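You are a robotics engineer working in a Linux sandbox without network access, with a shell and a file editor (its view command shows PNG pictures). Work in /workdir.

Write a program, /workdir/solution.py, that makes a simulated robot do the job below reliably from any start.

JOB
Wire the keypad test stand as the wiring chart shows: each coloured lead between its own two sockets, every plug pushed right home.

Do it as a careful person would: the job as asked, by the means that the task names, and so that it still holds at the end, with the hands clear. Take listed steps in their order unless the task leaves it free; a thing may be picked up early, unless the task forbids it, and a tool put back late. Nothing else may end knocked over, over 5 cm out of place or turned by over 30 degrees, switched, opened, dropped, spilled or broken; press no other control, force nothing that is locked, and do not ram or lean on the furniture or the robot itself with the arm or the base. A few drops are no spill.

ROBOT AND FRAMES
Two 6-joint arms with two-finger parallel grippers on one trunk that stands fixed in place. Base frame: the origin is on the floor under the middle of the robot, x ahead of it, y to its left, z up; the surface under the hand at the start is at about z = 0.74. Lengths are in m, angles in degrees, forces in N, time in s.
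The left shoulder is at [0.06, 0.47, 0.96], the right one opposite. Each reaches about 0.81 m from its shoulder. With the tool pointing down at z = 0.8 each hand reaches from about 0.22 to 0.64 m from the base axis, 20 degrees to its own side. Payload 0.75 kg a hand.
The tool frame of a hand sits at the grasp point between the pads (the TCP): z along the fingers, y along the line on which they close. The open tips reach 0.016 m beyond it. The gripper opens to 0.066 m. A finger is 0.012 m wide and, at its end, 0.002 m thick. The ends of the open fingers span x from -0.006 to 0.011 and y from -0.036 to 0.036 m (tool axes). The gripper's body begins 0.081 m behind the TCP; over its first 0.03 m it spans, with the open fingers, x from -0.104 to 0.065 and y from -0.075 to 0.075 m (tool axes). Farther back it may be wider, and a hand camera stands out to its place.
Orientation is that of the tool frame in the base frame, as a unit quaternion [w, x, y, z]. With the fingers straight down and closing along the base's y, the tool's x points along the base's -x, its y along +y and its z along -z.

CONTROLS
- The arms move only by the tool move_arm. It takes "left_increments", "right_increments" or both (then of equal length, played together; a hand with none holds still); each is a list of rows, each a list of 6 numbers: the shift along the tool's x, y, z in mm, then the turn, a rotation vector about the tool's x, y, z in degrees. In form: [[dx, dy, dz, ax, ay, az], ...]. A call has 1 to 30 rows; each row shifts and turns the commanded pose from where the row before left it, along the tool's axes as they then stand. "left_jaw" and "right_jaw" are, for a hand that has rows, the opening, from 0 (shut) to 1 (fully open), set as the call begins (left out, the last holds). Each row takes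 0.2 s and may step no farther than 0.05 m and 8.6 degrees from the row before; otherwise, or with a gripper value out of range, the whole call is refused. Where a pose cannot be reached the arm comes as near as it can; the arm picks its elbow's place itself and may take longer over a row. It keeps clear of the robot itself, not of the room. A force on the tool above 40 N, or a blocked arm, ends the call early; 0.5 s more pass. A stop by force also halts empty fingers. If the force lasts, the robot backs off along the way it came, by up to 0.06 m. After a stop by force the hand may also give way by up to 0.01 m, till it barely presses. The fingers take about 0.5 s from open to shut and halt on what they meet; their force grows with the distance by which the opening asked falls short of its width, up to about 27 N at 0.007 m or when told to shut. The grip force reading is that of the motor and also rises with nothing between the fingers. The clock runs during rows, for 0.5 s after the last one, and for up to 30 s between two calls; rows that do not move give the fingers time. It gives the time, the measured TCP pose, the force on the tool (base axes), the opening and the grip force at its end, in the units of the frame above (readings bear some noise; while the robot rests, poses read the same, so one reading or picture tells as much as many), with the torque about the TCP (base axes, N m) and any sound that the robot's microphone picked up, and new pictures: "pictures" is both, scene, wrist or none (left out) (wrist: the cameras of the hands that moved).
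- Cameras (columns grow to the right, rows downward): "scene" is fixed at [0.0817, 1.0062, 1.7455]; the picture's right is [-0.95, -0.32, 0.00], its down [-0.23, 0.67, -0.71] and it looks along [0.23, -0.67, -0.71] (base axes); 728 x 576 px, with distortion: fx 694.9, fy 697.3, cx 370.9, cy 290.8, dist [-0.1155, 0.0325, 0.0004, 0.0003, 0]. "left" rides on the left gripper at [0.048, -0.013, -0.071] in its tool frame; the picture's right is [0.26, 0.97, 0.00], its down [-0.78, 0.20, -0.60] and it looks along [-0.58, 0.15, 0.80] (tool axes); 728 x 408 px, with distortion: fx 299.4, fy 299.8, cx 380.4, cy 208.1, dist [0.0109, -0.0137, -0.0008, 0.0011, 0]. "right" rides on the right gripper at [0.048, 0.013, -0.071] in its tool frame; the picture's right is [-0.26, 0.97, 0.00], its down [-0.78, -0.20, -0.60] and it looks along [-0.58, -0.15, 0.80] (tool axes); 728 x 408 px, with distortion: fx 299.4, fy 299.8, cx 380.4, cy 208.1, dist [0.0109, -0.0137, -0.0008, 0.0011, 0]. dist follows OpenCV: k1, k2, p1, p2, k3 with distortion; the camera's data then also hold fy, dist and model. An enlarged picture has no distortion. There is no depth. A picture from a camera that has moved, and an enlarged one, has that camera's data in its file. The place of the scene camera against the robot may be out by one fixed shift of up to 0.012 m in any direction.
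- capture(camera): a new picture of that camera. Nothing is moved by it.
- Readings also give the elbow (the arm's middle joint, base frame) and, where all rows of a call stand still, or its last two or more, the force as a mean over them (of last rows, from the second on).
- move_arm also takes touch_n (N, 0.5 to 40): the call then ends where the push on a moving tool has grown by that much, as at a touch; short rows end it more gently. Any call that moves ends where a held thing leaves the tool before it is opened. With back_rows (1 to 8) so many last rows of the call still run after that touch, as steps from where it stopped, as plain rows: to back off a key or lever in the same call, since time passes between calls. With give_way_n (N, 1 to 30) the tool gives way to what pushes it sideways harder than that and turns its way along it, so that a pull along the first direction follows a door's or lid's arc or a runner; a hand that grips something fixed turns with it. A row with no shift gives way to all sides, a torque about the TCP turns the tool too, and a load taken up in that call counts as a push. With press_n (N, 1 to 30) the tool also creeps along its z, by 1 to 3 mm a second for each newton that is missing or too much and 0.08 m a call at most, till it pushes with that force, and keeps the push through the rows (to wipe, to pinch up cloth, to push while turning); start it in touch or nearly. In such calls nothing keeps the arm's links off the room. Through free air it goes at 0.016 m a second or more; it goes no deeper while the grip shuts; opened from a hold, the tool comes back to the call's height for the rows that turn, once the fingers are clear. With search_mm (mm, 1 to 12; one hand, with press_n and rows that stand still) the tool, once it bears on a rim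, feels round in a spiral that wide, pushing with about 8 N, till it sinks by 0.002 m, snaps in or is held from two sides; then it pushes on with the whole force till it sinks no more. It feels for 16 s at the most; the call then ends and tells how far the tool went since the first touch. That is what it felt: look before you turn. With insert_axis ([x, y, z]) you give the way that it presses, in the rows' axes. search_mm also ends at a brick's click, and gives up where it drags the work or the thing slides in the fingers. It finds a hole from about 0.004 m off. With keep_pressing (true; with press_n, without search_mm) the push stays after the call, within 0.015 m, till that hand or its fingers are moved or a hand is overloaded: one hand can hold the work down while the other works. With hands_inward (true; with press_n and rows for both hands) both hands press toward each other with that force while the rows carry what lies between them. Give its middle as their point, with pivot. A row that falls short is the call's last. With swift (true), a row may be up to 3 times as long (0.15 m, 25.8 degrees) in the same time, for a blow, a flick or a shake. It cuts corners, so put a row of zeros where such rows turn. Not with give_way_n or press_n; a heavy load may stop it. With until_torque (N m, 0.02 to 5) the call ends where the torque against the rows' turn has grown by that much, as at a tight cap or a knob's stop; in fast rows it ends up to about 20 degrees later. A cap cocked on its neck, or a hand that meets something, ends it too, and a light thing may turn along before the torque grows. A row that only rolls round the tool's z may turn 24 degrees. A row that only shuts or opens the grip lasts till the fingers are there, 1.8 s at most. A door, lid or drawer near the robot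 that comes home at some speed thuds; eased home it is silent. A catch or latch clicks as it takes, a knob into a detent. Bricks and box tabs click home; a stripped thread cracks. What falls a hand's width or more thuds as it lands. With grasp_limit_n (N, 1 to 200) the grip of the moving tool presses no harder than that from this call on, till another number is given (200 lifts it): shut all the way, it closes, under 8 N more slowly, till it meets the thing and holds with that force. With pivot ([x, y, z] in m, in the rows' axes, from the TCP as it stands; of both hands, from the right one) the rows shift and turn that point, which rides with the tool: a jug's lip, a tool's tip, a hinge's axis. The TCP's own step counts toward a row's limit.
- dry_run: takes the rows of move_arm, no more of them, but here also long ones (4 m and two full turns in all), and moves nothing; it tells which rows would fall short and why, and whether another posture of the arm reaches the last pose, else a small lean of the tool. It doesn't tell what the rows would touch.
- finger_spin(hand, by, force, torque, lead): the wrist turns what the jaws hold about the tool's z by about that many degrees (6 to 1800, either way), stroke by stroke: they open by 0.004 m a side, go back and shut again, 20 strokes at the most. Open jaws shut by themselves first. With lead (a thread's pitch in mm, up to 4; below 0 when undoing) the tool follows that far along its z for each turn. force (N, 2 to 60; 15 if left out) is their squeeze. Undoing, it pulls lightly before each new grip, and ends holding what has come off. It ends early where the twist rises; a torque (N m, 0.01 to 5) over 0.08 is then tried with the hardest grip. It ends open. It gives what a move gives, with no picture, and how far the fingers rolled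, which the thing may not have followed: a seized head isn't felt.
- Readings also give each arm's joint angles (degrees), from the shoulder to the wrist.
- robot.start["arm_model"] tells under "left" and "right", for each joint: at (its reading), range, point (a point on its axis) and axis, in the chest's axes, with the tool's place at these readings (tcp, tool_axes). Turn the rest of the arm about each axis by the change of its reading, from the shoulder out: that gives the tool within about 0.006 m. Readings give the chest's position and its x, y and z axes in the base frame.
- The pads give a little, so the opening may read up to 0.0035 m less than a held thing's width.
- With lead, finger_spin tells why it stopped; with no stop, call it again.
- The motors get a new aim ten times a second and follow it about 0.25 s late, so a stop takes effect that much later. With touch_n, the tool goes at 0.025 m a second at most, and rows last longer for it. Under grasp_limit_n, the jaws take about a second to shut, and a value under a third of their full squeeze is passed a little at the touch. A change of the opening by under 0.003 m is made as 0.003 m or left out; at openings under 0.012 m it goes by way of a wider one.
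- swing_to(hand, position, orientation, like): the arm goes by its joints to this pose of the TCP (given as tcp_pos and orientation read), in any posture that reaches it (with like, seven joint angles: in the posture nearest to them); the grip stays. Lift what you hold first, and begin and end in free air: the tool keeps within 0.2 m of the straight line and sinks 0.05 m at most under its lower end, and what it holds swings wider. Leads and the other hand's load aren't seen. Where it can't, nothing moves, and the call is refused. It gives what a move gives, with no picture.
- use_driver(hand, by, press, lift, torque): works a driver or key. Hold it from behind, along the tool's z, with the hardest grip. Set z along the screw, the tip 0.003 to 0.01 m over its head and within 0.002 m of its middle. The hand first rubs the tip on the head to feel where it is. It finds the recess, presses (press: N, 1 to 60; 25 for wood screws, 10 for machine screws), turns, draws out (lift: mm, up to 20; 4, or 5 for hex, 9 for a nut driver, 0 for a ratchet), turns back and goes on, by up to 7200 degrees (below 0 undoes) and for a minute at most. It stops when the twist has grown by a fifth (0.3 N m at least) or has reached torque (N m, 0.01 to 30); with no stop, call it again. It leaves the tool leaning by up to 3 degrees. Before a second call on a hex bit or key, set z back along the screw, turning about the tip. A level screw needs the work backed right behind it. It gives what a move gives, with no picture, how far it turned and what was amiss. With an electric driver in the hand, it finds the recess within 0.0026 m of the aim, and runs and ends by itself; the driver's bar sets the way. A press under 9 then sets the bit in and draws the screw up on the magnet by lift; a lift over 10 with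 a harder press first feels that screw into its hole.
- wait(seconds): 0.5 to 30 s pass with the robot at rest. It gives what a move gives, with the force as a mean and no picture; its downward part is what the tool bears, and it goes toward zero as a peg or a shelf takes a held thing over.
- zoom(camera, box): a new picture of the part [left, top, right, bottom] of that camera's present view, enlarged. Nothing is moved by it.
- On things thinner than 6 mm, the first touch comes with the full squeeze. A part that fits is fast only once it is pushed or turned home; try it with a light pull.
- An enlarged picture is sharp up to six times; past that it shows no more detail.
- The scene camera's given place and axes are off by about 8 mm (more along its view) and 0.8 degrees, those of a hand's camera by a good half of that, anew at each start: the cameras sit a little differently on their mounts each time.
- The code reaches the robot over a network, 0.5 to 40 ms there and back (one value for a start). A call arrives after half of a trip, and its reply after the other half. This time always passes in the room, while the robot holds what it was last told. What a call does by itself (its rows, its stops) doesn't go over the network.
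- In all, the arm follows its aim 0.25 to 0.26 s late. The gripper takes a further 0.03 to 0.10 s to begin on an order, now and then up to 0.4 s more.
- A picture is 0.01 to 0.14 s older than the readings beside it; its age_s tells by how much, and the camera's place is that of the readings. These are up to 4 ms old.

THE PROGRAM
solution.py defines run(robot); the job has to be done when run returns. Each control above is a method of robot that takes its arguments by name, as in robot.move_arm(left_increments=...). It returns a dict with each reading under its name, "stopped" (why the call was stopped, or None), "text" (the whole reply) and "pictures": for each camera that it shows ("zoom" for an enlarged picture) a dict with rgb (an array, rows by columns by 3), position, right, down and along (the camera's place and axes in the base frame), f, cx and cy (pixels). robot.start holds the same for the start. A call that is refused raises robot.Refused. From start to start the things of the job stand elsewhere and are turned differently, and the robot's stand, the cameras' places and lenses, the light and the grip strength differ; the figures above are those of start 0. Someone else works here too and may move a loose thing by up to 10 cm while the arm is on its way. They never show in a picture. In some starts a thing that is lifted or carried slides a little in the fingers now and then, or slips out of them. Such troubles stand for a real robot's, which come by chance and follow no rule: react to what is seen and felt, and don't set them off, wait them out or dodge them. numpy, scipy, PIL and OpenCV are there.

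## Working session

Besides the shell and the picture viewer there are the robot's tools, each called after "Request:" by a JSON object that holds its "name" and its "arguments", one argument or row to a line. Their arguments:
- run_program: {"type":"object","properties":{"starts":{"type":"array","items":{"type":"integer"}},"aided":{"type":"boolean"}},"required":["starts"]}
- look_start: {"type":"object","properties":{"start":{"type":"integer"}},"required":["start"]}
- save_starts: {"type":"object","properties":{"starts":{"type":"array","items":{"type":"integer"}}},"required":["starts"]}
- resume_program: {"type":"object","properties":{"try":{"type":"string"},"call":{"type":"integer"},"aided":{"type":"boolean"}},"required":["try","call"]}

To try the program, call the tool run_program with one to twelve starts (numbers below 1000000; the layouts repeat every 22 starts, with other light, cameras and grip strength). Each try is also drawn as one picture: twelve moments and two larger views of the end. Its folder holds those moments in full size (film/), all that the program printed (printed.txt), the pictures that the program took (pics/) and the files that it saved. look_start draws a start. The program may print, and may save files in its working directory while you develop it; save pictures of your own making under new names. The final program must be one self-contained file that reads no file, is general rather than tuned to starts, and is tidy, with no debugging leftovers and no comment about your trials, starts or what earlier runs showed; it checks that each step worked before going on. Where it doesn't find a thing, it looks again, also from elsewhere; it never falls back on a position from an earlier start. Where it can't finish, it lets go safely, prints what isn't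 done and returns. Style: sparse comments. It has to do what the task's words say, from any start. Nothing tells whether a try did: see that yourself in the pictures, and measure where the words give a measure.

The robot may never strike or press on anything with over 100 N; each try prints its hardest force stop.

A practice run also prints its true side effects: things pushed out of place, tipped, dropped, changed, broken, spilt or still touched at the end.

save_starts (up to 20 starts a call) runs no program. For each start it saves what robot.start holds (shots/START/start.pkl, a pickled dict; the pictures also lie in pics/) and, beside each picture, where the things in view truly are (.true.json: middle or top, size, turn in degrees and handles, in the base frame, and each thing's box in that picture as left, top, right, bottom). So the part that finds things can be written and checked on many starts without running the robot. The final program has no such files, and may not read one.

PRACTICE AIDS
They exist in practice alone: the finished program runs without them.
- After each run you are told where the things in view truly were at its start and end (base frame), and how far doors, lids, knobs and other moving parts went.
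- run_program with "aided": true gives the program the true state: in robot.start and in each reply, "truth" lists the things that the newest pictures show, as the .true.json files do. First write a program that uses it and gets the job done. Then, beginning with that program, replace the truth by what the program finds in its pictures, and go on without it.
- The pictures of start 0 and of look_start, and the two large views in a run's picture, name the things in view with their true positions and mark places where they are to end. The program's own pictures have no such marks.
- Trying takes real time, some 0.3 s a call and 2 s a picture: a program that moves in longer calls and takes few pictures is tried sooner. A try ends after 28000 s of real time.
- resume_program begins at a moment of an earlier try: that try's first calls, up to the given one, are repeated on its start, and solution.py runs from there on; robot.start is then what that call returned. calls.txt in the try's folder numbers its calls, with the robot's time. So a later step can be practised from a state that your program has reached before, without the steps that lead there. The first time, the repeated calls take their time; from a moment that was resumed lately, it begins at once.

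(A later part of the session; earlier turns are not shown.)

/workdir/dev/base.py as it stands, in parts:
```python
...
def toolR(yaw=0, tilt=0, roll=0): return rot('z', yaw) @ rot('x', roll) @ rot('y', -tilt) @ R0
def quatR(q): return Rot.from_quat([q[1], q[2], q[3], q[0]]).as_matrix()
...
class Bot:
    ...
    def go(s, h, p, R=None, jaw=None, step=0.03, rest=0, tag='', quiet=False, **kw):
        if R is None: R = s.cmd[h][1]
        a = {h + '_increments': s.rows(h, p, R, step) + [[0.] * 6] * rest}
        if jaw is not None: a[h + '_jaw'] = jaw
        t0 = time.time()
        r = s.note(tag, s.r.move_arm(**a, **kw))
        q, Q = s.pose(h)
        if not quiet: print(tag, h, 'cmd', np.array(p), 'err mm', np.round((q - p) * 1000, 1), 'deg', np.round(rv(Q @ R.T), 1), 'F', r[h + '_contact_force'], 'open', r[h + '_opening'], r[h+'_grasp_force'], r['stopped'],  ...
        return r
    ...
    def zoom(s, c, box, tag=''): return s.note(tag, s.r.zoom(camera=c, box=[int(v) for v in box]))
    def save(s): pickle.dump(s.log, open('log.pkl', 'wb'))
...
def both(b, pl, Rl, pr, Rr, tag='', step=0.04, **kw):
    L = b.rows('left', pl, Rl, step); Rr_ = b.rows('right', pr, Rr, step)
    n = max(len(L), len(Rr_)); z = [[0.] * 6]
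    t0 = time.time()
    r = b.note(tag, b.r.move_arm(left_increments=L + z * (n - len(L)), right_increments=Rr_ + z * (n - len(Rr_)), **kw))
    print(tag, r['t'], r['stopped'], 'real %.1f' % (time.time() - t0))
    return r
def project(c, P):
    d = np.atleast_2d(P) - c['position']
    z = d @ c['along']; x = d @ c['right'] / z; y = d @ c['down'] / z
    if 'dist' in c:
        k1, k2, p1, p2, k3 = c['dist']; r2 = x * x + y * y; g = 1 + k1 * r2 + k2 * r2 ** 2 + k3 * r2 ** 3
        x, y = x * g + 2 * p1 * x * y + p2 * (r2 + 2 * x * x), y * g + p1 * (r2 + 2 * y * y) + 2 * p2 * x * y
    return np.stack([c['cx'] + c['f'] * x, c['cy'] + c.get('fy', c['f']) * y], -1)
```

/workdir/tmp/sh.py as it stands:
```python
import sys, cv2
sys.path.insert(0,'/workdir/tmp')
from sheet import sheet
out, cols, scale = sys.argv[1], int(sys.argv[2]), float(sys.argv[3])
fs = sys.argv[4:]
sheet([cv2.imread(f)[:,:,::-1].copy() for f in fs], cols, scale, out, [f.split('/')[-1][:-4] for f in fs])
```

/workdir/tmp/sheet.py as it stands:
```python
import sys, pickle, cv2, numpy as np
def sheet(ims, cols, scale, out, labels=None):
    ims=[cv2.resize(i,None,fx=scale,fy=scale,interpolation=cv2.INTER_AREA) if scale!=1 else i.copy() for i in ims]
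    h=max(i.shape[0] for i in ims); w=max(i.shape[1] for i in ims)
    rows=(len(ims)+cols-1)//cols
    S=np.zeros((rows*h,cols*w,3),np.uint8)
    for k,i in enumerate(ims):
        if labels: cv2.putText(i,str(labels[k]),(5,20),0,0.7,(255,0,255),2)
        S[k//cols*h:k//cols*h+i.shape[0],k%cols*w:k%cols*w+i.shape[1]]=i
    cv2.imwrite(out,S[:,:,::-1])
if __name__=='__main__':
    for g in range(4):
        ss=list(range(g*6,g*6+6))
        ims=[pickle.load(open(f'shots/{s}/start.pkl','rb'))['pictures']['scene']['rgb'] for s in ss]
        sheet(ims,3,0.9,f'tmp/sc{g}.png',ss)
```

View /workdir/tmp/a.png

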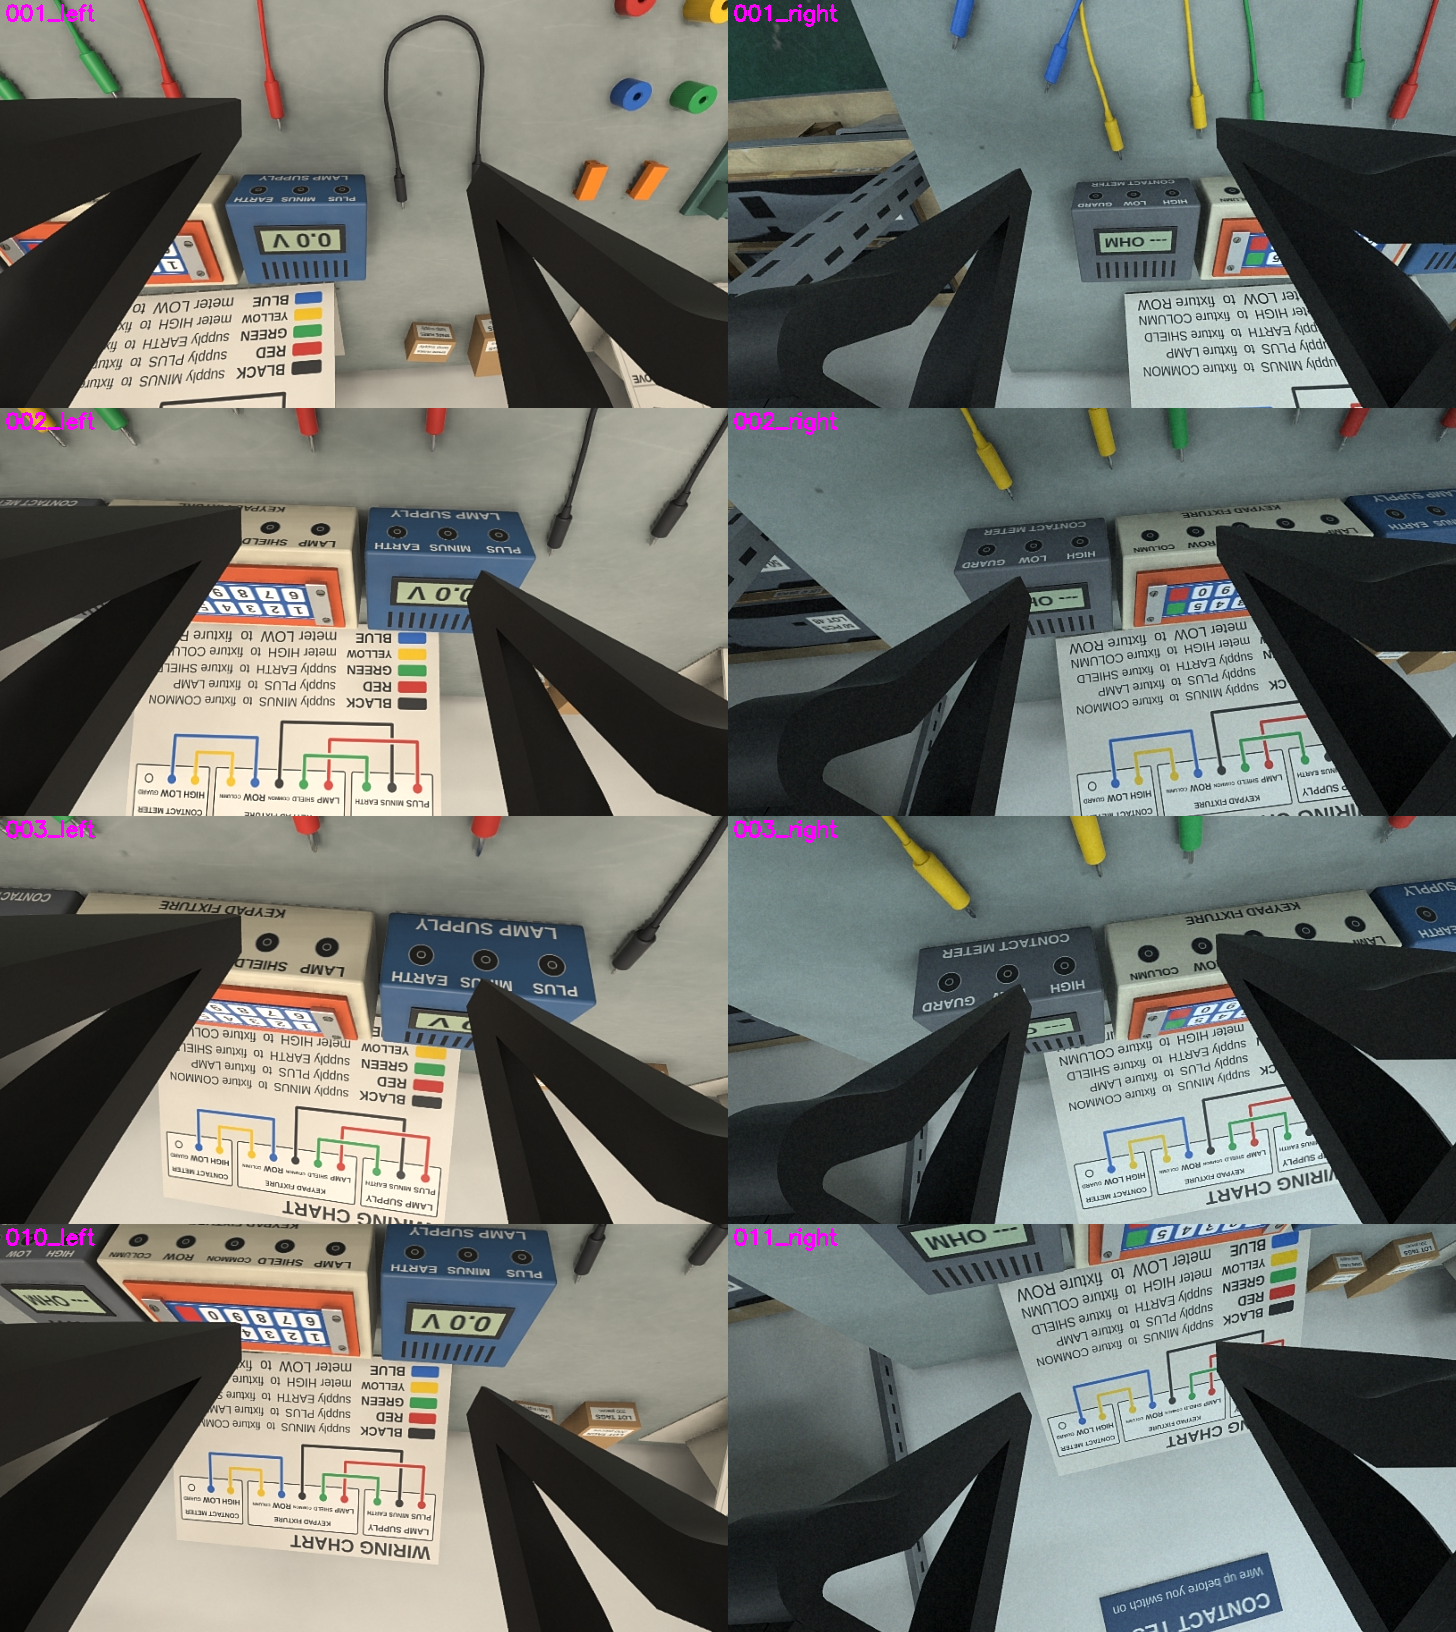

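```bash
cd /workdir; cat > tmp/an2.py <<'E'
import sys; sys.path.insert(0,'dev')
from base import *
for s in list(range(0,40,2))+[7]:
    st=pickle.load(open(f'shots/{s}/start.pkl','rb')); o=[]
    for h in ('left','right'):
        c=st['pictures'][h]; p=np.array(st[h+'_tcp_pos']); R=quatR(st[h+'_orientation'])
        o.append('%s %s %s f%.0f %.0f %.0f'%(np.round(R.T@(c['position']-p)*1000,1),np.round(R.T@c['along'],2),np.round(R.T@c['right'],2),c['f'],c['cx'],c['cy']))
    print(s,*o)
E
python3 tmp/an2.py; python3 - <<'E'
import sys,pickle; sys.path.insert(0,'/workdir/tmp')
from sheet import sheet
ims=[pickle.load(open(f'/workdir/shots/{s}/start.pkl','rb'))['pictures']['left']['rgb'] for s in range(1,17)]
sheet(ims,4,0.5,'/workdir/tmp/a.png',range(1,17))
E
```

```text
0 [ 47.5 -11.7 -71.1] [-0.58  0.15  0.8 ] [ 0.25  0.97 -0.  ] f299 380 208 [ 48.3  13.2 -72.1] [-0.58 -0.15  0.8 ] [-0.26  0.97 -0.  ] f299 380 208
2 [ 47.5 -13.5 -71.1] [-0.58  0.15  0.8 ] [0.26 0.97 0.  ] f299 380 208 [ 47.4  12.6 -72. ] [-0.58 -0.15  0.8 ] [-0.26  0.97 -0.  ] f299 380 208
4 [ 48.6 -11.8 -71. ] [-0.58  0.15  0.8 ] [ 0.26  0.97 -0.  ] f299 380 208 [ 48.8  12.6 -72.3] [-0.58 -0.15  0.8 ] [-0.26  0.97  0.  ] f299 380 208
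6 [ 47.3 -12.  -71.2] [-0.58  0.15  0.8 ] [0.26 0.97 0.  ] f299 380 208 [ 48.2  13.1 -71.9] [-0.58 -0.15  0.8 ] [-0.25  0.97 -0.  ] f299 380 208
8 [ 48.5 -13.4 -71.2] [-0.58  0.15  0.8 ] [0.26 0.97 0.  ] f299 380 208 [ 47.8  12.2 -71.9] [-0.58 -0.15  0.8 ] [-0.26  0.97 -0.  ] f299 380 208
10 [ 47.4 -13.3 -71.1] [-0.58  0.15  0.8 ] [0.26 0.97 0.  ] f299 380 208 [ 47.4  12.8 -72. ] [-0.58 -0.15  0.8 ] [-0.26  0.97 -0.  ] f299 380 208
12 [ 47.1 -13.  -71.3] [-0.58  0.15  0.8 ] [ 0.26  0.97 -0.  ] f299 380 208 [ 47.8  13.3 -72.1] [-0.58 -0.15  0.8 ] [-0.26  0.97 -0.  ] f299 380 208
14 [ 49.  -12.7 -71.1] [-0.58  0.15  0.8 ] [0.26 0.97 0.  ] f299 380 208 [ 48.   12.2 -71.9] [-0.58 -0.15  0.8 ] [-0.26  0.97  0.  ] f299 380 208
16 [ 48.3 -13.9 -71.4] [-0.58  0.15  0.8 ] [0.26 0.97 0.  ] f299 380 208 [ 47.6  12.3 -72. ] [-0.58 -0.15  0.8 ] [-0.26  0.97  0.  ] f299 380 208
18 [ 48.5 -11.6 -71.3] [-0.58  0.15  0.8 ] [0.26 0.97 0.  ] f299 380 208 [ 48.7  13.  -72.2] [-0.58 -0.15  0.8 ] [-0.26  0.97 -0.  ] f299 380 208
20 [ 48.6 -12.3 -71. ] [-0.58  0.15  0.8 ] [ 0.26  0.97 -0.  ] f299 380 208 [ 48.5  12.3 -71.9] [-0.58 -0.15  0.8 ] [-0.26  0.97 -0.  ] f299 380 208
22 [ 47.9 -13.7 -71. ] [-0.58  0.15  0.8 ] [ 0.26  0.97 -0.  ] f299 380 208 [ 47.6  12.6 -72. ] [-0.58 -0.15  0.8 ] [-0.26  0.97 -0.  ] f299 380 208
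24 [ 48.5 -13.9 -71.1] [-0.58  0.15  0.8 ] [ 0.25  0.97 -0.  ] f299 380 208 [ 47.7  12.  -72.1] [-0.58 -0.15  0.8 ] [-0.26  0.97  0.  ] f299 380 208
26 [ 48.  -14.2 -71.2] [-0.58  0.15  0.8 ] [0.26 0.97 0.  ] f299 380 208 [ 47.5  12.5 -72.1] [-0.58 -0.15  0.8 ] [-0.26  0.97 -0.  ] f299 380 208
28 [ 47.2 -12.6 -71.1] [-0.58  0.15  0.8 ] [0.26 0.97 0.  ] f299 380 208 [ 48.2  13.3 -71.4] [-0.58 -0.15  0.8 ] [-0.26  0.97  0.  ] f299 380 208
30 [ 49.7 -13.8 -70.1] [-0.58  0.15  0.8 ] [0.25 0.97 0.  ] f299 380 208 [ 47.8  12.3 -71.5] [-0.58 -0.15  0.8 ] [-0.26  0.97  0.  ] f299 380 208
32 [ 49.  -12.4 -70.9] [-0.58  0.15  0.8 ] [0.26 0.97 0.  ] f299 380 208 [ 48.6  12.4 -72.1] [-0.58 -0.15  0.8 ] [-0.26  0.97 -0.  ] f299 380 208
34 [ 48.6 -13.4 -71.3] [-0.58  0.15  0.8 ] [ 0.26  0.97 -0.  ] f299 380 208 [ 47.8  12.  -72.4] [-0.58 -0.15  0.8 ] [-0.26  0.97 -0.  ] f299 380 208
36 [ 49.  -12.8 -71.5] [-0.58  0.15  0.8 ] [ 0.26  0.97 -0.  ] f299 380 208 [ 48.2  11.9 -72.3] [-0.58 -0.15  0.8 ] [-0.26  0.97 -0.  ] f299 380 208
38 [ 49.  -13.6 -69.7] [-0.58  0.15  0.8 ] [ 0.26  0.97 -0.  ] f299 380 208 [ 47.9  12.6 -72.2] [-0.58 -0.15  0.8 ] [-0.25  0.97 -0.  ] f299 380 208
7 [ 48.7 -12.1 -71.1] [-0.58  0.15  0.8 ] [ 0.26  0.97 -0.  ] f299 380 208 [ 48.8  12.7 -72. ] [-0.58 -0.15  0.8 ] [-0.26  0.97 -0.  ] f299 380 208
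```

View /workdir/tmp/a.png

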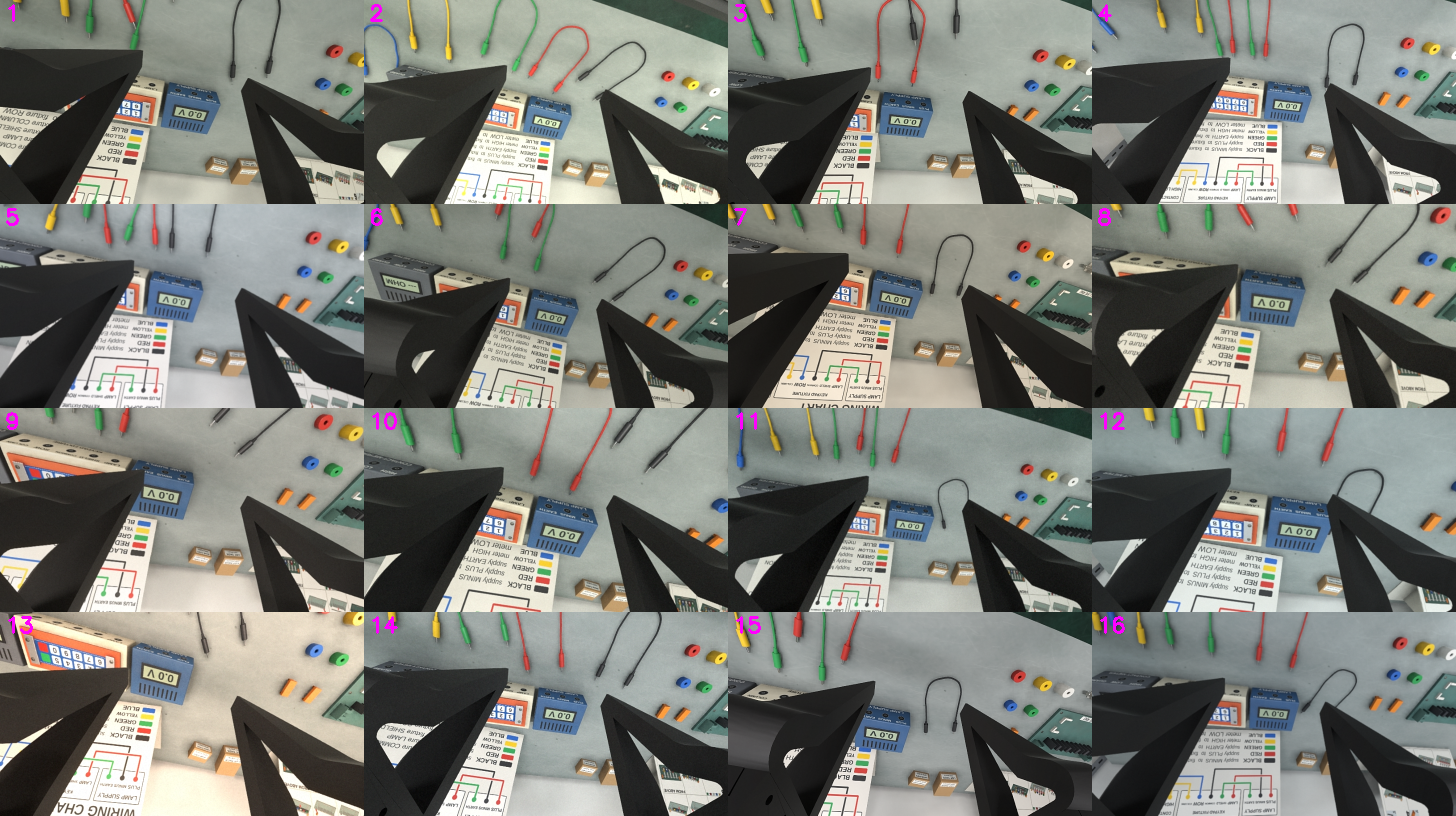

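```bash
cd /workdir; cat > tmp/an3.py <<'E'
import sys; sys.path.insert(0,'dev')
from base import *
from scipy.optimize import least_squares
def nominal(h):
    s=1 if h=='left' else -1
    al=np.array([-0.58,0.152*s,0.80]); al/=np.linalg.norm(al)
    r=np.array([0.257*s,0.966,0]); r-=al*(r@al); r/=np.linalg.norm(r)
    return dict(position=np.array([0.048,-0.013*s,-0.0715]),right=r,down=np.cross(al,r),along=al,f=299.4,fy=299.8,cx=380.4,cy=208.1,dist=[0.0109,-0.0137,-0.0008,0.0011,0])
if __name__=='__main__':
  D=[]
  for s in range(40):
    st=pickle.load(open(f'shots/{s}/start.pkl','rb'))
    for h in ('left','right'):
        g=cv2.GaussianBlur(st['pictures'][h]['rgb'].max(2),(0,0),0.8)
        m=(g<62).astype(np.uint8); m=cv2.morphologyEx(m,cv2.MORPH_OPEN,np.ones((5,5),np.uint8))
        n,l=cv2.connectedComponents(m); t=[]
        for seed,d in (((150,290),(1,-1) if h=='left' else (.3,-1)),((600,290),(-.3,-1) if h=='left' else (-1,-1))):
            sub=l[seed[1]-40:seed[1]+60,seed[0]-60:seed[0]+60]; k=np.bincount(sub[sub>0]).argmax()
            v,u=np.nonzero(l==k); ok=(abs(u-380)<160)&(v>80)&((u<380)==(seed[0]<380)); u,v=u[ok],v[ok]
            i=np.argmax(u*d[0]+v*d[1]); t+= [u[i],v[i]]
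        c=nominal(h)
        def f(x):
            cc=dict(c,position=c['position']+x)
            return (project(cc,np.array([[0.006,-0.034,0.016],[0.006,0.034,0.016]])).ravel()-t)
        r=least_squares(f,np.zeros(3)); D.append((s,h,r.x*1000,np.abs(r.fun).max(),t))
  for h in ('left','right'):
    X=np.array([d[2] for d in D if d[1]==h and d[3]<4]); print(h,len(X),X.mean(0),X.std(0),X.min(0),X.max(0))
    print(' '.join('%d:%s'%(d[0],np.round(d[2]).astype(int)) for d in D if d[1]==h and d[3]<4))
E
python3 tmp/an3.py
```

```text
left 38 [-0.8525  0.2686 -1.0022] [4.6233 2.9663 4.2141] [-13.5009  -5.4571  -8.6344] [9.1323 8.0917 9.6748]
0:[3 1 3] 1:[-8 -1 -1] 2:[1 0 1] 3:[ 4 -1 -2] 4:[-1  2 -3] 5:[-4  3  4] 6:[ 9 -3 -5] 7:[-9  8 10] 8:[-1 -2 -4] 9:[-2 -3  1] 10:[-5 -1  6] 11:[3 0 0] 12:[-1  1 -1] 14:[-3 -1 -5] 15:[ 7 -3 -9] 16:[ 3  5 -1] 17:[ 0 -1  4] 18:[ 3 -2  1] 19:[-14  -3   8] 21:[-6  1  0] 22:[ 1  5 -4] 23:[ 1  5 -7] 24:[-2 -1  5] 25:[2 1 0] 26:[-3  5 -2] 27:[ 4 -3 -5] 28:[-1  0 -1] 29:[ 5  8 -7] 30:[-6  0 -4] 31:[ 2  0 -9] 32:[-2 -2  0] 33:[-2  1 -5] 34:[-2  0  2] 35:[ 6 -1 -1] 36:[-4 -4  0] 37:[-1  1 -1] 38:[-8  0 -1] 39:[-3 -5 -4]
right 40 [-0.74   -0.894  -1.0711] [3.2901 3.0275 4.8167] [ -7.3924  -7.0451 -11.0532] [ 7.1156  6.1148 11.246 ]
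0:[ 0 -3  3] 1:[ 2 -2 -3] 2:[-1 -1  4] 3:[ 3  6 -7] 4:[-3  3  0] 5:[0 3 2] 6:[-7 -3  4] 7:[ 1 -3 -6] 8:[ 7  0 -2] 9:[ 4  1 -5] 10:[-1 -1 -1] 11:[-3  4 -3] 12:[-1 -1  0] 13:[ 0 -4 -6] 14:[ 1 -1  1] 15:[-1  1  2] 16:[ 3 -3 -5] 17:[ 6 -7 -9] 18:[-4 -4 -4] 19:[ 0 -2 -1] 20:[-6 -6  2] 21:[ 2 -1 -2] 22:[-7 -5  1] 23:[ 2  1 -7] 24:[ 2 -1  3] 25:[-1  3 -6] 26:[-3  0  3] 27:[-7 -4  1] 28:[  0   3 -11] 29:[-5 -4  5] 30:[-4  2  7] 31:[-1  5 -7] 32:[ 1 -4 -4] 33:[-5 -4 11] 34:[ 2 -3 -7] 35:[ 0 -1  0] 36:[-2  0  4] 37:[-2  0  3] 38:[ 0  1 -7] 39:[-1 -4  5]
```

```bash
cd /workdir; sed -i 's/        if not quiet: print(tag, h/        if not quiet: say(tag, h/; s/    print(tag, r\[.t.\]/    say(tag, r["t"]/' dev/base.py; cat >> dev/base.py <<'E'
def say(*a):
    with open('say.txt', 'a') as f: print(*a, file=f)
E
cat dev/base.py > solution.py; cat >> solution.py <<'E'
def run(robot):
    b = Bot(robot)
    both(b, [0.40, 0.25, 0.98], toolR(-14, 45), [0.40, -0.05, 0.98], toolR(14, 45), 'A', pictures='both')
    for jaw in (1, 0.6, 0.2):
        both(b, [0.40, 0.25, 0.98], toolR(-14, 45), [0.40, -0.05, 0.98], toolR(14, 45), 'J', pictures='wrist', left_jaw=jaw, right_jaw=jaw)
        for h in ('left', 'right'): b.zoom(h, [215, 80, 535, 260], 'Z' + h)
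    sc = robot.start['pictures']['scene']
    u, v = project(sc, np.array([0.37, -0.05, 1.0]))[0]
    b.zoom('scene', [u - 70, max(0, v - 55), u + 70, max(0, v - 55) + 110], 'S')
    T = [t for t in robot.start['truth'] if t['name'] == 'red plug']
    c = np.array(max(T, key=lambda t: t['centre'][1])['centre']); yaw = T[0]['yaw'] + 90
    b.go('right', [0.33, -0.2, 1.0], toolR(0, 0))
    b.go('left', c + [0.03, 0, 0.06], toolR(yaw, -15), jaw=1, pictures='wrist', tag='top')
    u, v = project(b.last['pictures']['left'], c)[0]
    b.zoom('left', [u - 160, max(0, v - 90), u + 160, max(0, v - 90) + 180], 'P')
    b.go('left', c + [0, 0, 0.06], toolR(yaw + 70, 10), jaw=1, pictures='wrist', tag='side')
    u, v = project(b.last['pictures']['left'], c)[0]
    b.zoom('left', [u - 130, max(0, v - 73), u + 130, max(0, v - 73) + 146], 'P')
    b.go('left', c + [0, 0, 0.045], toolR(yaw, 20), jaw=0.45, pictures='wrist', tag='hover')
    b.save()
E
```

```text
(no output)
```

Request:
{"name": "run_program", "arguments": {
  "starts": [7,6],
  "aided": true
}}

```text
start 7: the program ran to its end; ended at 15 s after 17 calls; force stops 0; side effects: none; picture: runs/006_start7/film.png
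truly, at the start (base frame, m): black test lead middle [0.412, 0.409, 0.743]; black plug middle [0.506, 0.473, 0.746], turned -79.0 degrees; black plug middle [0.523, 0.384, 0.746], turned -79.0 degrees; red test lead middle [0.323, 0.207, 0.743]; red plug middle [0.425, 0.255, 0.746], turned -88.0 degrees; red plug middle [0.428, 0.165, 0.746], turned -88.0 degrees; green test lead middle [0.315, 0.039, 0.743]; green plug middle [0.405, 0.11, 0.746], turned -75.0 degrees; green plug middle [0.428, 0.023, 0.746], turned -75.0 degrees; yellow test lead middle [0.337, -0.103, 0.743]; yellow plug middle [0.429, -0.036, 0.746], turned -77.0 degrees; yellow plug middle [0.449, -0.123, 0.746], turned -77.0 degrees; blue test lead middle [0.265, -0.162, 0.744]; blue plug middle [0.377, -0.177, 0.747], turned -120.0 degrees; blue plug middle [0.333, -0.255, 0.746], turned -123.0 degrees
truly, at the end (base frame, m): black test lead middle [0.412, 0.409, 0.743]; black plug middle [0.506, 0.473, 0.746], turned -79.0 degrees; black plug middle [0.523, 0.384, 0.746], turned -79.0 degrees; red test lead middle [0.323, 0.207, 0.743]; red plug middle [0.425, 0.255, 0.746], turned -88.0 degrees; red plug middle [0.428, 0.165, 0.746], turned -88.0 degrees; green test lead middle [0.315, 0.039, 0.743]; green plug middle [0.405, 0.11, 0.746], turned -75.0 degrees; green plug middle [0.428, 0.023, 0.746], turned -75.0 degrees; yellow test lead middle [0.337, -0.103, 0.743]; yellow plug middle [0.429, -0.036, 0.746], turned -77.0 degrees; yellow plug middle [0.449, -0.123, 0.746], turned -77.0 degrees; blue test lead middle [0.265, -0.162, 0.744]; blue plug middle [0.377, -0.177, 0.747], turned -120.0 degrees; blue plug middle [0.333, -0.255, 0.746], turned -123.0 degrees; red test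 weight middle [0.33, 0.575, 0.748], turned -90.0 degrees

start 6: the program ran to its end; ended at 15 s after 17 calls; force stops 0; side effects: none; picture: runs/006_start6/film.png
truly, at the start (base frame, m): black test lead middle [0.349, 0.469, 0.743]; black plug middle [0.462, 0.459, 0.746], turned -118.0 degrees; black plug middle [0.42, 0.38, 0.746], turned -118.0 degrees; red test lead middle [0.24, 0.165, 0.743]; red plug middle [0.353, 0.184, 0.747], turned -104.0 degrees; red plug middle [0.331, 0.097, 0.746], turned -104.0 degrees; green test lead middle [0.325, 0.166, 0.743]; green plug middle [0.432, 0.203, 0.746], turned -94.0 degrees; green plug middle [0.426, 0.114, 0.746], turned -94.0 degrees; yellow test lead middle [0.298, -0.106, 0.743]; yellow plug middle [0.39, -0.039, 0.746], turned -77.0 degrees; yellow plug middle [0.41, -0.127, 0.746], turned -77.0 degrees; blue test lead middle [0.387, -0.214, 0.743]; blue plug middle [0.5, -0.229, 0.746], turned -121.0 degrees; blue plug middle [0.454, -0.306, 0.746], turned -121.0 degrees
truly, at the end (base frame, m): black test lead middle [0.349, 0.469, 0.743]; black plug middle [0.462, 0.459, 0.746], turned -118.0 degrees; black plug middle [0.42, 0.38, 0.746], turned -118.0 degrees; red test lead middle [0.24, 0.165, 0.743]; red plug middle [0.353, 0.184, 0.747], turned -104.0 degrees; red plug middle [0.331, 0.097, 0.746], turned -104.0 degrees; green test lead middle [0.325, 0.166, 0.743]; green plug middle [0.432, 0.203, 0.746], turned -94.0 degrees; green plug middle [0.426, 0.114, 0.746], turned -94.0 degrees; yellow test lead middle [0.298, -0.106, 0.743]; yellow plug middle [0.39, -0.039, 0.746], turned -77.0 degrees; yellow plug middle [0.41, -0.127, 0.746], turned -77.0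 degrees; blue test lead middle [0.387, -0.214, 0.743]; blue plug middle [0.5, -0.229, 0.746], turned -121.0 degrees; blue plug middle [0.454, -0.306, 0.746], turned -121.0 degrees; red test weight middle [0.33, 0.575, 0.748], turned -90.0 degrees
```

```bash
cd /workdir; P=runs/006_start7/pics; ls $P | grep png | tr '\n' ' '; cat runs/006_start7/say.txt
```

```text
000_left.png 000_right.png 000_scene.png 001_left.png 001_right.png 001_scene.png 002_left.png 002_right.png 003_zoom.png 004_zoom.png 005_left.png 005_right.png 006_zoom.png 007_zoom.png 008_left.png 008_right.png 009_zoom.png 010_zoom.png 011_zoom.png 013_left.png 015_zoom.png 016_left.png 017_zoom.png 018_left.png A 2.0 None real 11.7
J 2.8 None real 4.2
J 3.8 None real 4.9
J 4.8 None real 4.9
 right cmd [ 0.33 -0.2   1.  ] err mm [ 2.   1.7 -3. ] deg [ 0.3  0.1 -0.2] F [2.1, 2.1, 2.0] open 0.013 0.1 None t 6.8 real 6.0
top left cmd [0.455 0.255 0.806] err mm [-1.4 -1.7  1.4] deg [ 0.1 -0.2 -0.1] F [-3.4, 0.8, 1.2] open 0.066 0.1 None t 9.1 real 7.8
side left cmd [0.425 0.255 0.806] err mm [ 1.5  0.9 -5.8] deg [ 0.1  0.8 -0.1] F [2.9, -2.4, -1.6] open 0.066 0.1 None t 11.8 real 9.7
hover left cmd [0.425 0.255 0.791] err mm [-0.5 -2.9 -4.5] deg [0.3 0.7 0.3] F [1.9, -2.4, -1.6] open 0.0299 0.1 None t 14.5 real 9.3
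```

```bash
cd /workdir; P=runs/006_start7/pics; python3 tmp/sh.py tmp/a.png 2 1 $P/003_zoom.png $P/009_zoom.png $P/010_zoom.png runs/006_start6/pics/011_zoom.png $P/015_zoom.png $P/017_zoom.png
```

```text
(no output)
```

View /workdir/tmp/a.png

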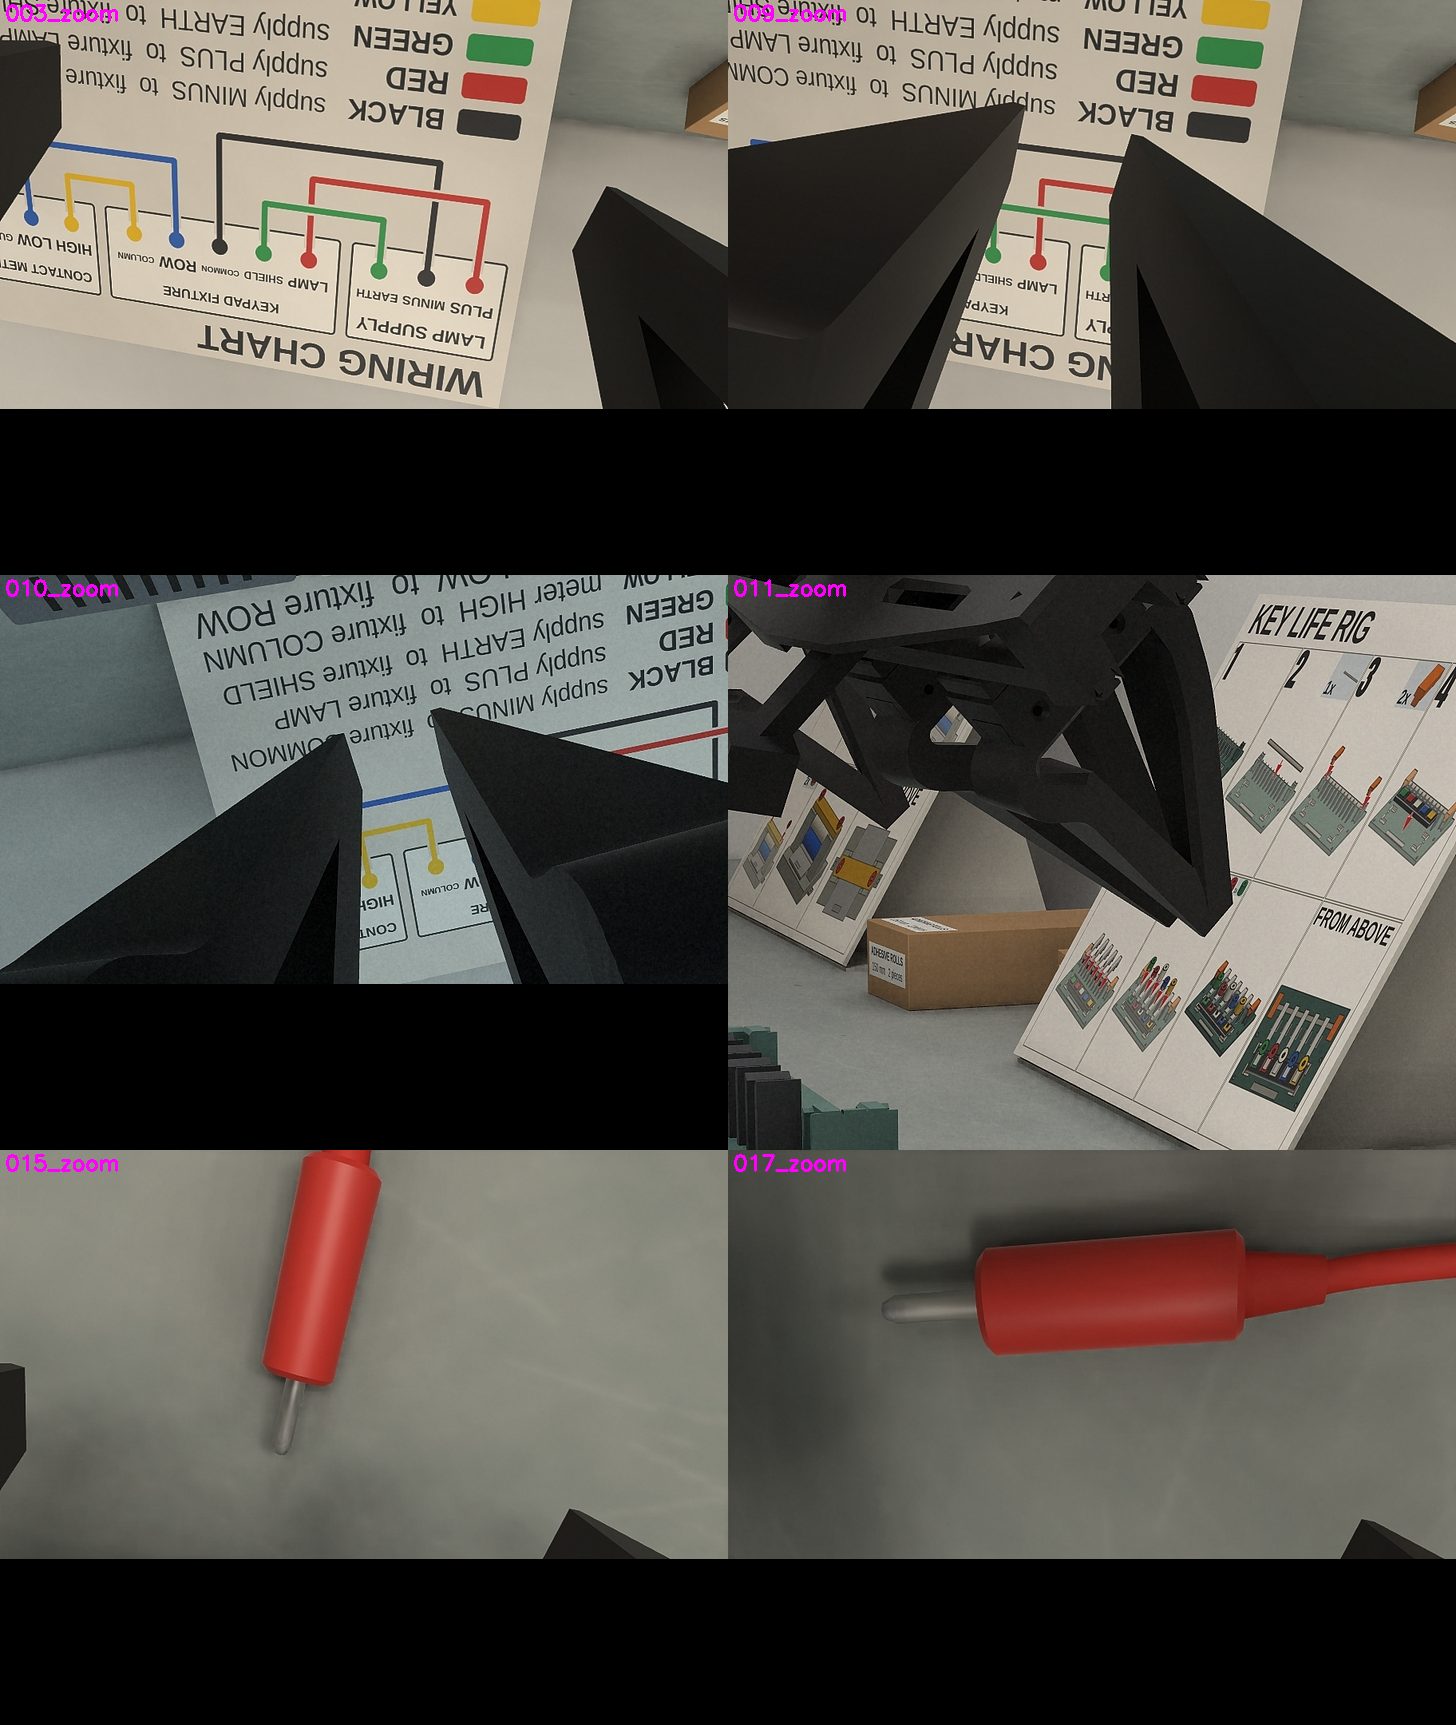

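```bash
cd /workdir; cat > tmp/an4.py <<'E'
import sys; sys.path.insert(0,'dev'); sys.path.insert(0,'tmp')
from base import *
from sheet import sheet
ims=[]
for s in (7,6):
    log=pickle.load(open(f'runs/006_start{s}/log.pkl','rb'))
    for tag,r in log:
        if tag=='J': last=r
        if tag[0]=='Z':
            h=tag[1:]; c=r['pictures']['zoom']; im=c['rgb'].copy()
            g=cv2.GaussianBlur(im.max(2),(0,0),0.8)
            m=(g<70).astype(np.uint8); m=cv2.morphologyEx(m,cv2.MORPH_OPEN,cv2.getStructuringElement(2,(5,5)))
            cs,_=cv2.findContours(m,cv2.RETR_EXTERNAL,cv2.CHAIN_APPROX_NONE)
            cs=sorted(cs,key=cv2.contourArea)[-2:]
            print(s,h,last[h+'_opening'],c['f'],c['cx'],c['cy'],[cv2.approxPolyDP(k,1.5,True)[:,0].tolist() for k in sorted(cs,key=lambda k:k[:,0,0].mean())])
            ims.append(np.clip(im*2.,0,255).astype(np.uint8))
sheet(ims[6:],2,0.7,'tmp/a.png')
E
python3 tmp/an4.py | cut -c1-420
```

```text
7 left 0.066 681.6 376.9 290.5 [[[43, 40], [0, 40], [0, 216], [18, 192], [60, 127], [59, 46]], [[606, 188], [573, 249], [603, 408], [724, 408], [723, 403], [727, 404], [727, 247], [617, 189]]]
7 right 0.066 681.6 376.9 290.5 [[[176, 201], [172, 200], [160, 205], [0, 297], [0, 408], [59, 408], [78, 387], [79, 389], [69, 408], [175, 408], [202, 254]], [[506, 173], [506, 178], [508, 179], [514, 173], [622, 151], [697, 283], [698, 290], [703, 294], [715, 318], [712, 322], [718, 323], [722, 328], [722, 332], [727, 335], [727, 78], [722, 83], [721, 92], [632, 85], [621, 89], [623, 146], [621, 148], [511, 170]]]
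7 left 0.04 681.6 376.9 290.5 [[[178, 76], [165, 72], [0, 82], [0, 408], [44, 408], [171, 154]], [[509, 163], [482, 227], [501, 408], [727, 408], [727, 284], [525, 167]]]
7 right 0.04 681.6 376.9 290.5 [[[257, 182], [253, 180], [241, 185], [1, 335], [0, 408], [261, 408], [265, 364], [267, 363], [266, 352], [278, 233]], [[526, 112], [526, 129], [529, 135], [532, 163], [515, 168], [513, 171], [533, 169], [582, 286], [603, 330], [605, 349], [612, 351], [637, 408], [727, 408], [727, 137], [722, 137], [718, 134], [713, 136], [708, 133], [714, 130], [720, 131], [718, 127], [687, 132], [535,
7 left 0.013 681.6 376.9 290.5 [[[295, 106], [285, 102], [0, 150], [0, 408], [199, 407], [221, 346], [226, 346], [223, 338], [226, 336], [226, 330], [239, 295], [237, 292], [241, 289], [243, 275], [248, 269], [249, 259], [253, 256], [280, 182], [286, 150], [289, 147], [294, 147], [294, 145], [288, 143], [291, 127], [291, 113]], [[366, 155], [368, 158], [388, 159], [395, 163], [382, 203], [384, 364], [381, 366], [384,
7 right 0.013 681.6 376.9 290.5 [[[344, 161], [338, 159], [326, 164], [318, 172], [303, 180], [302, 183], [66, 347], [19, 383], [0, 394], [0, 408], [357, 408], [361, 214]], [[716, 127], [712, 126], [550, 160], [542, 160], [441, 133], [431, 136], [445, 198], [488, 326], [487, 331], [490, 333], [514, 408], [727, 408], [727, 208], [719, 206], [714, 202], [711, 204], [558, 163], [564, 160], [710, 130], [714, 132]]]Traceback (most recent call last):
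  File "/workdir/tmp/an4.py", line 9, in <module>
    if tag[0]=='Z':
       ~~~^^^
IndexError: string index out of range
```

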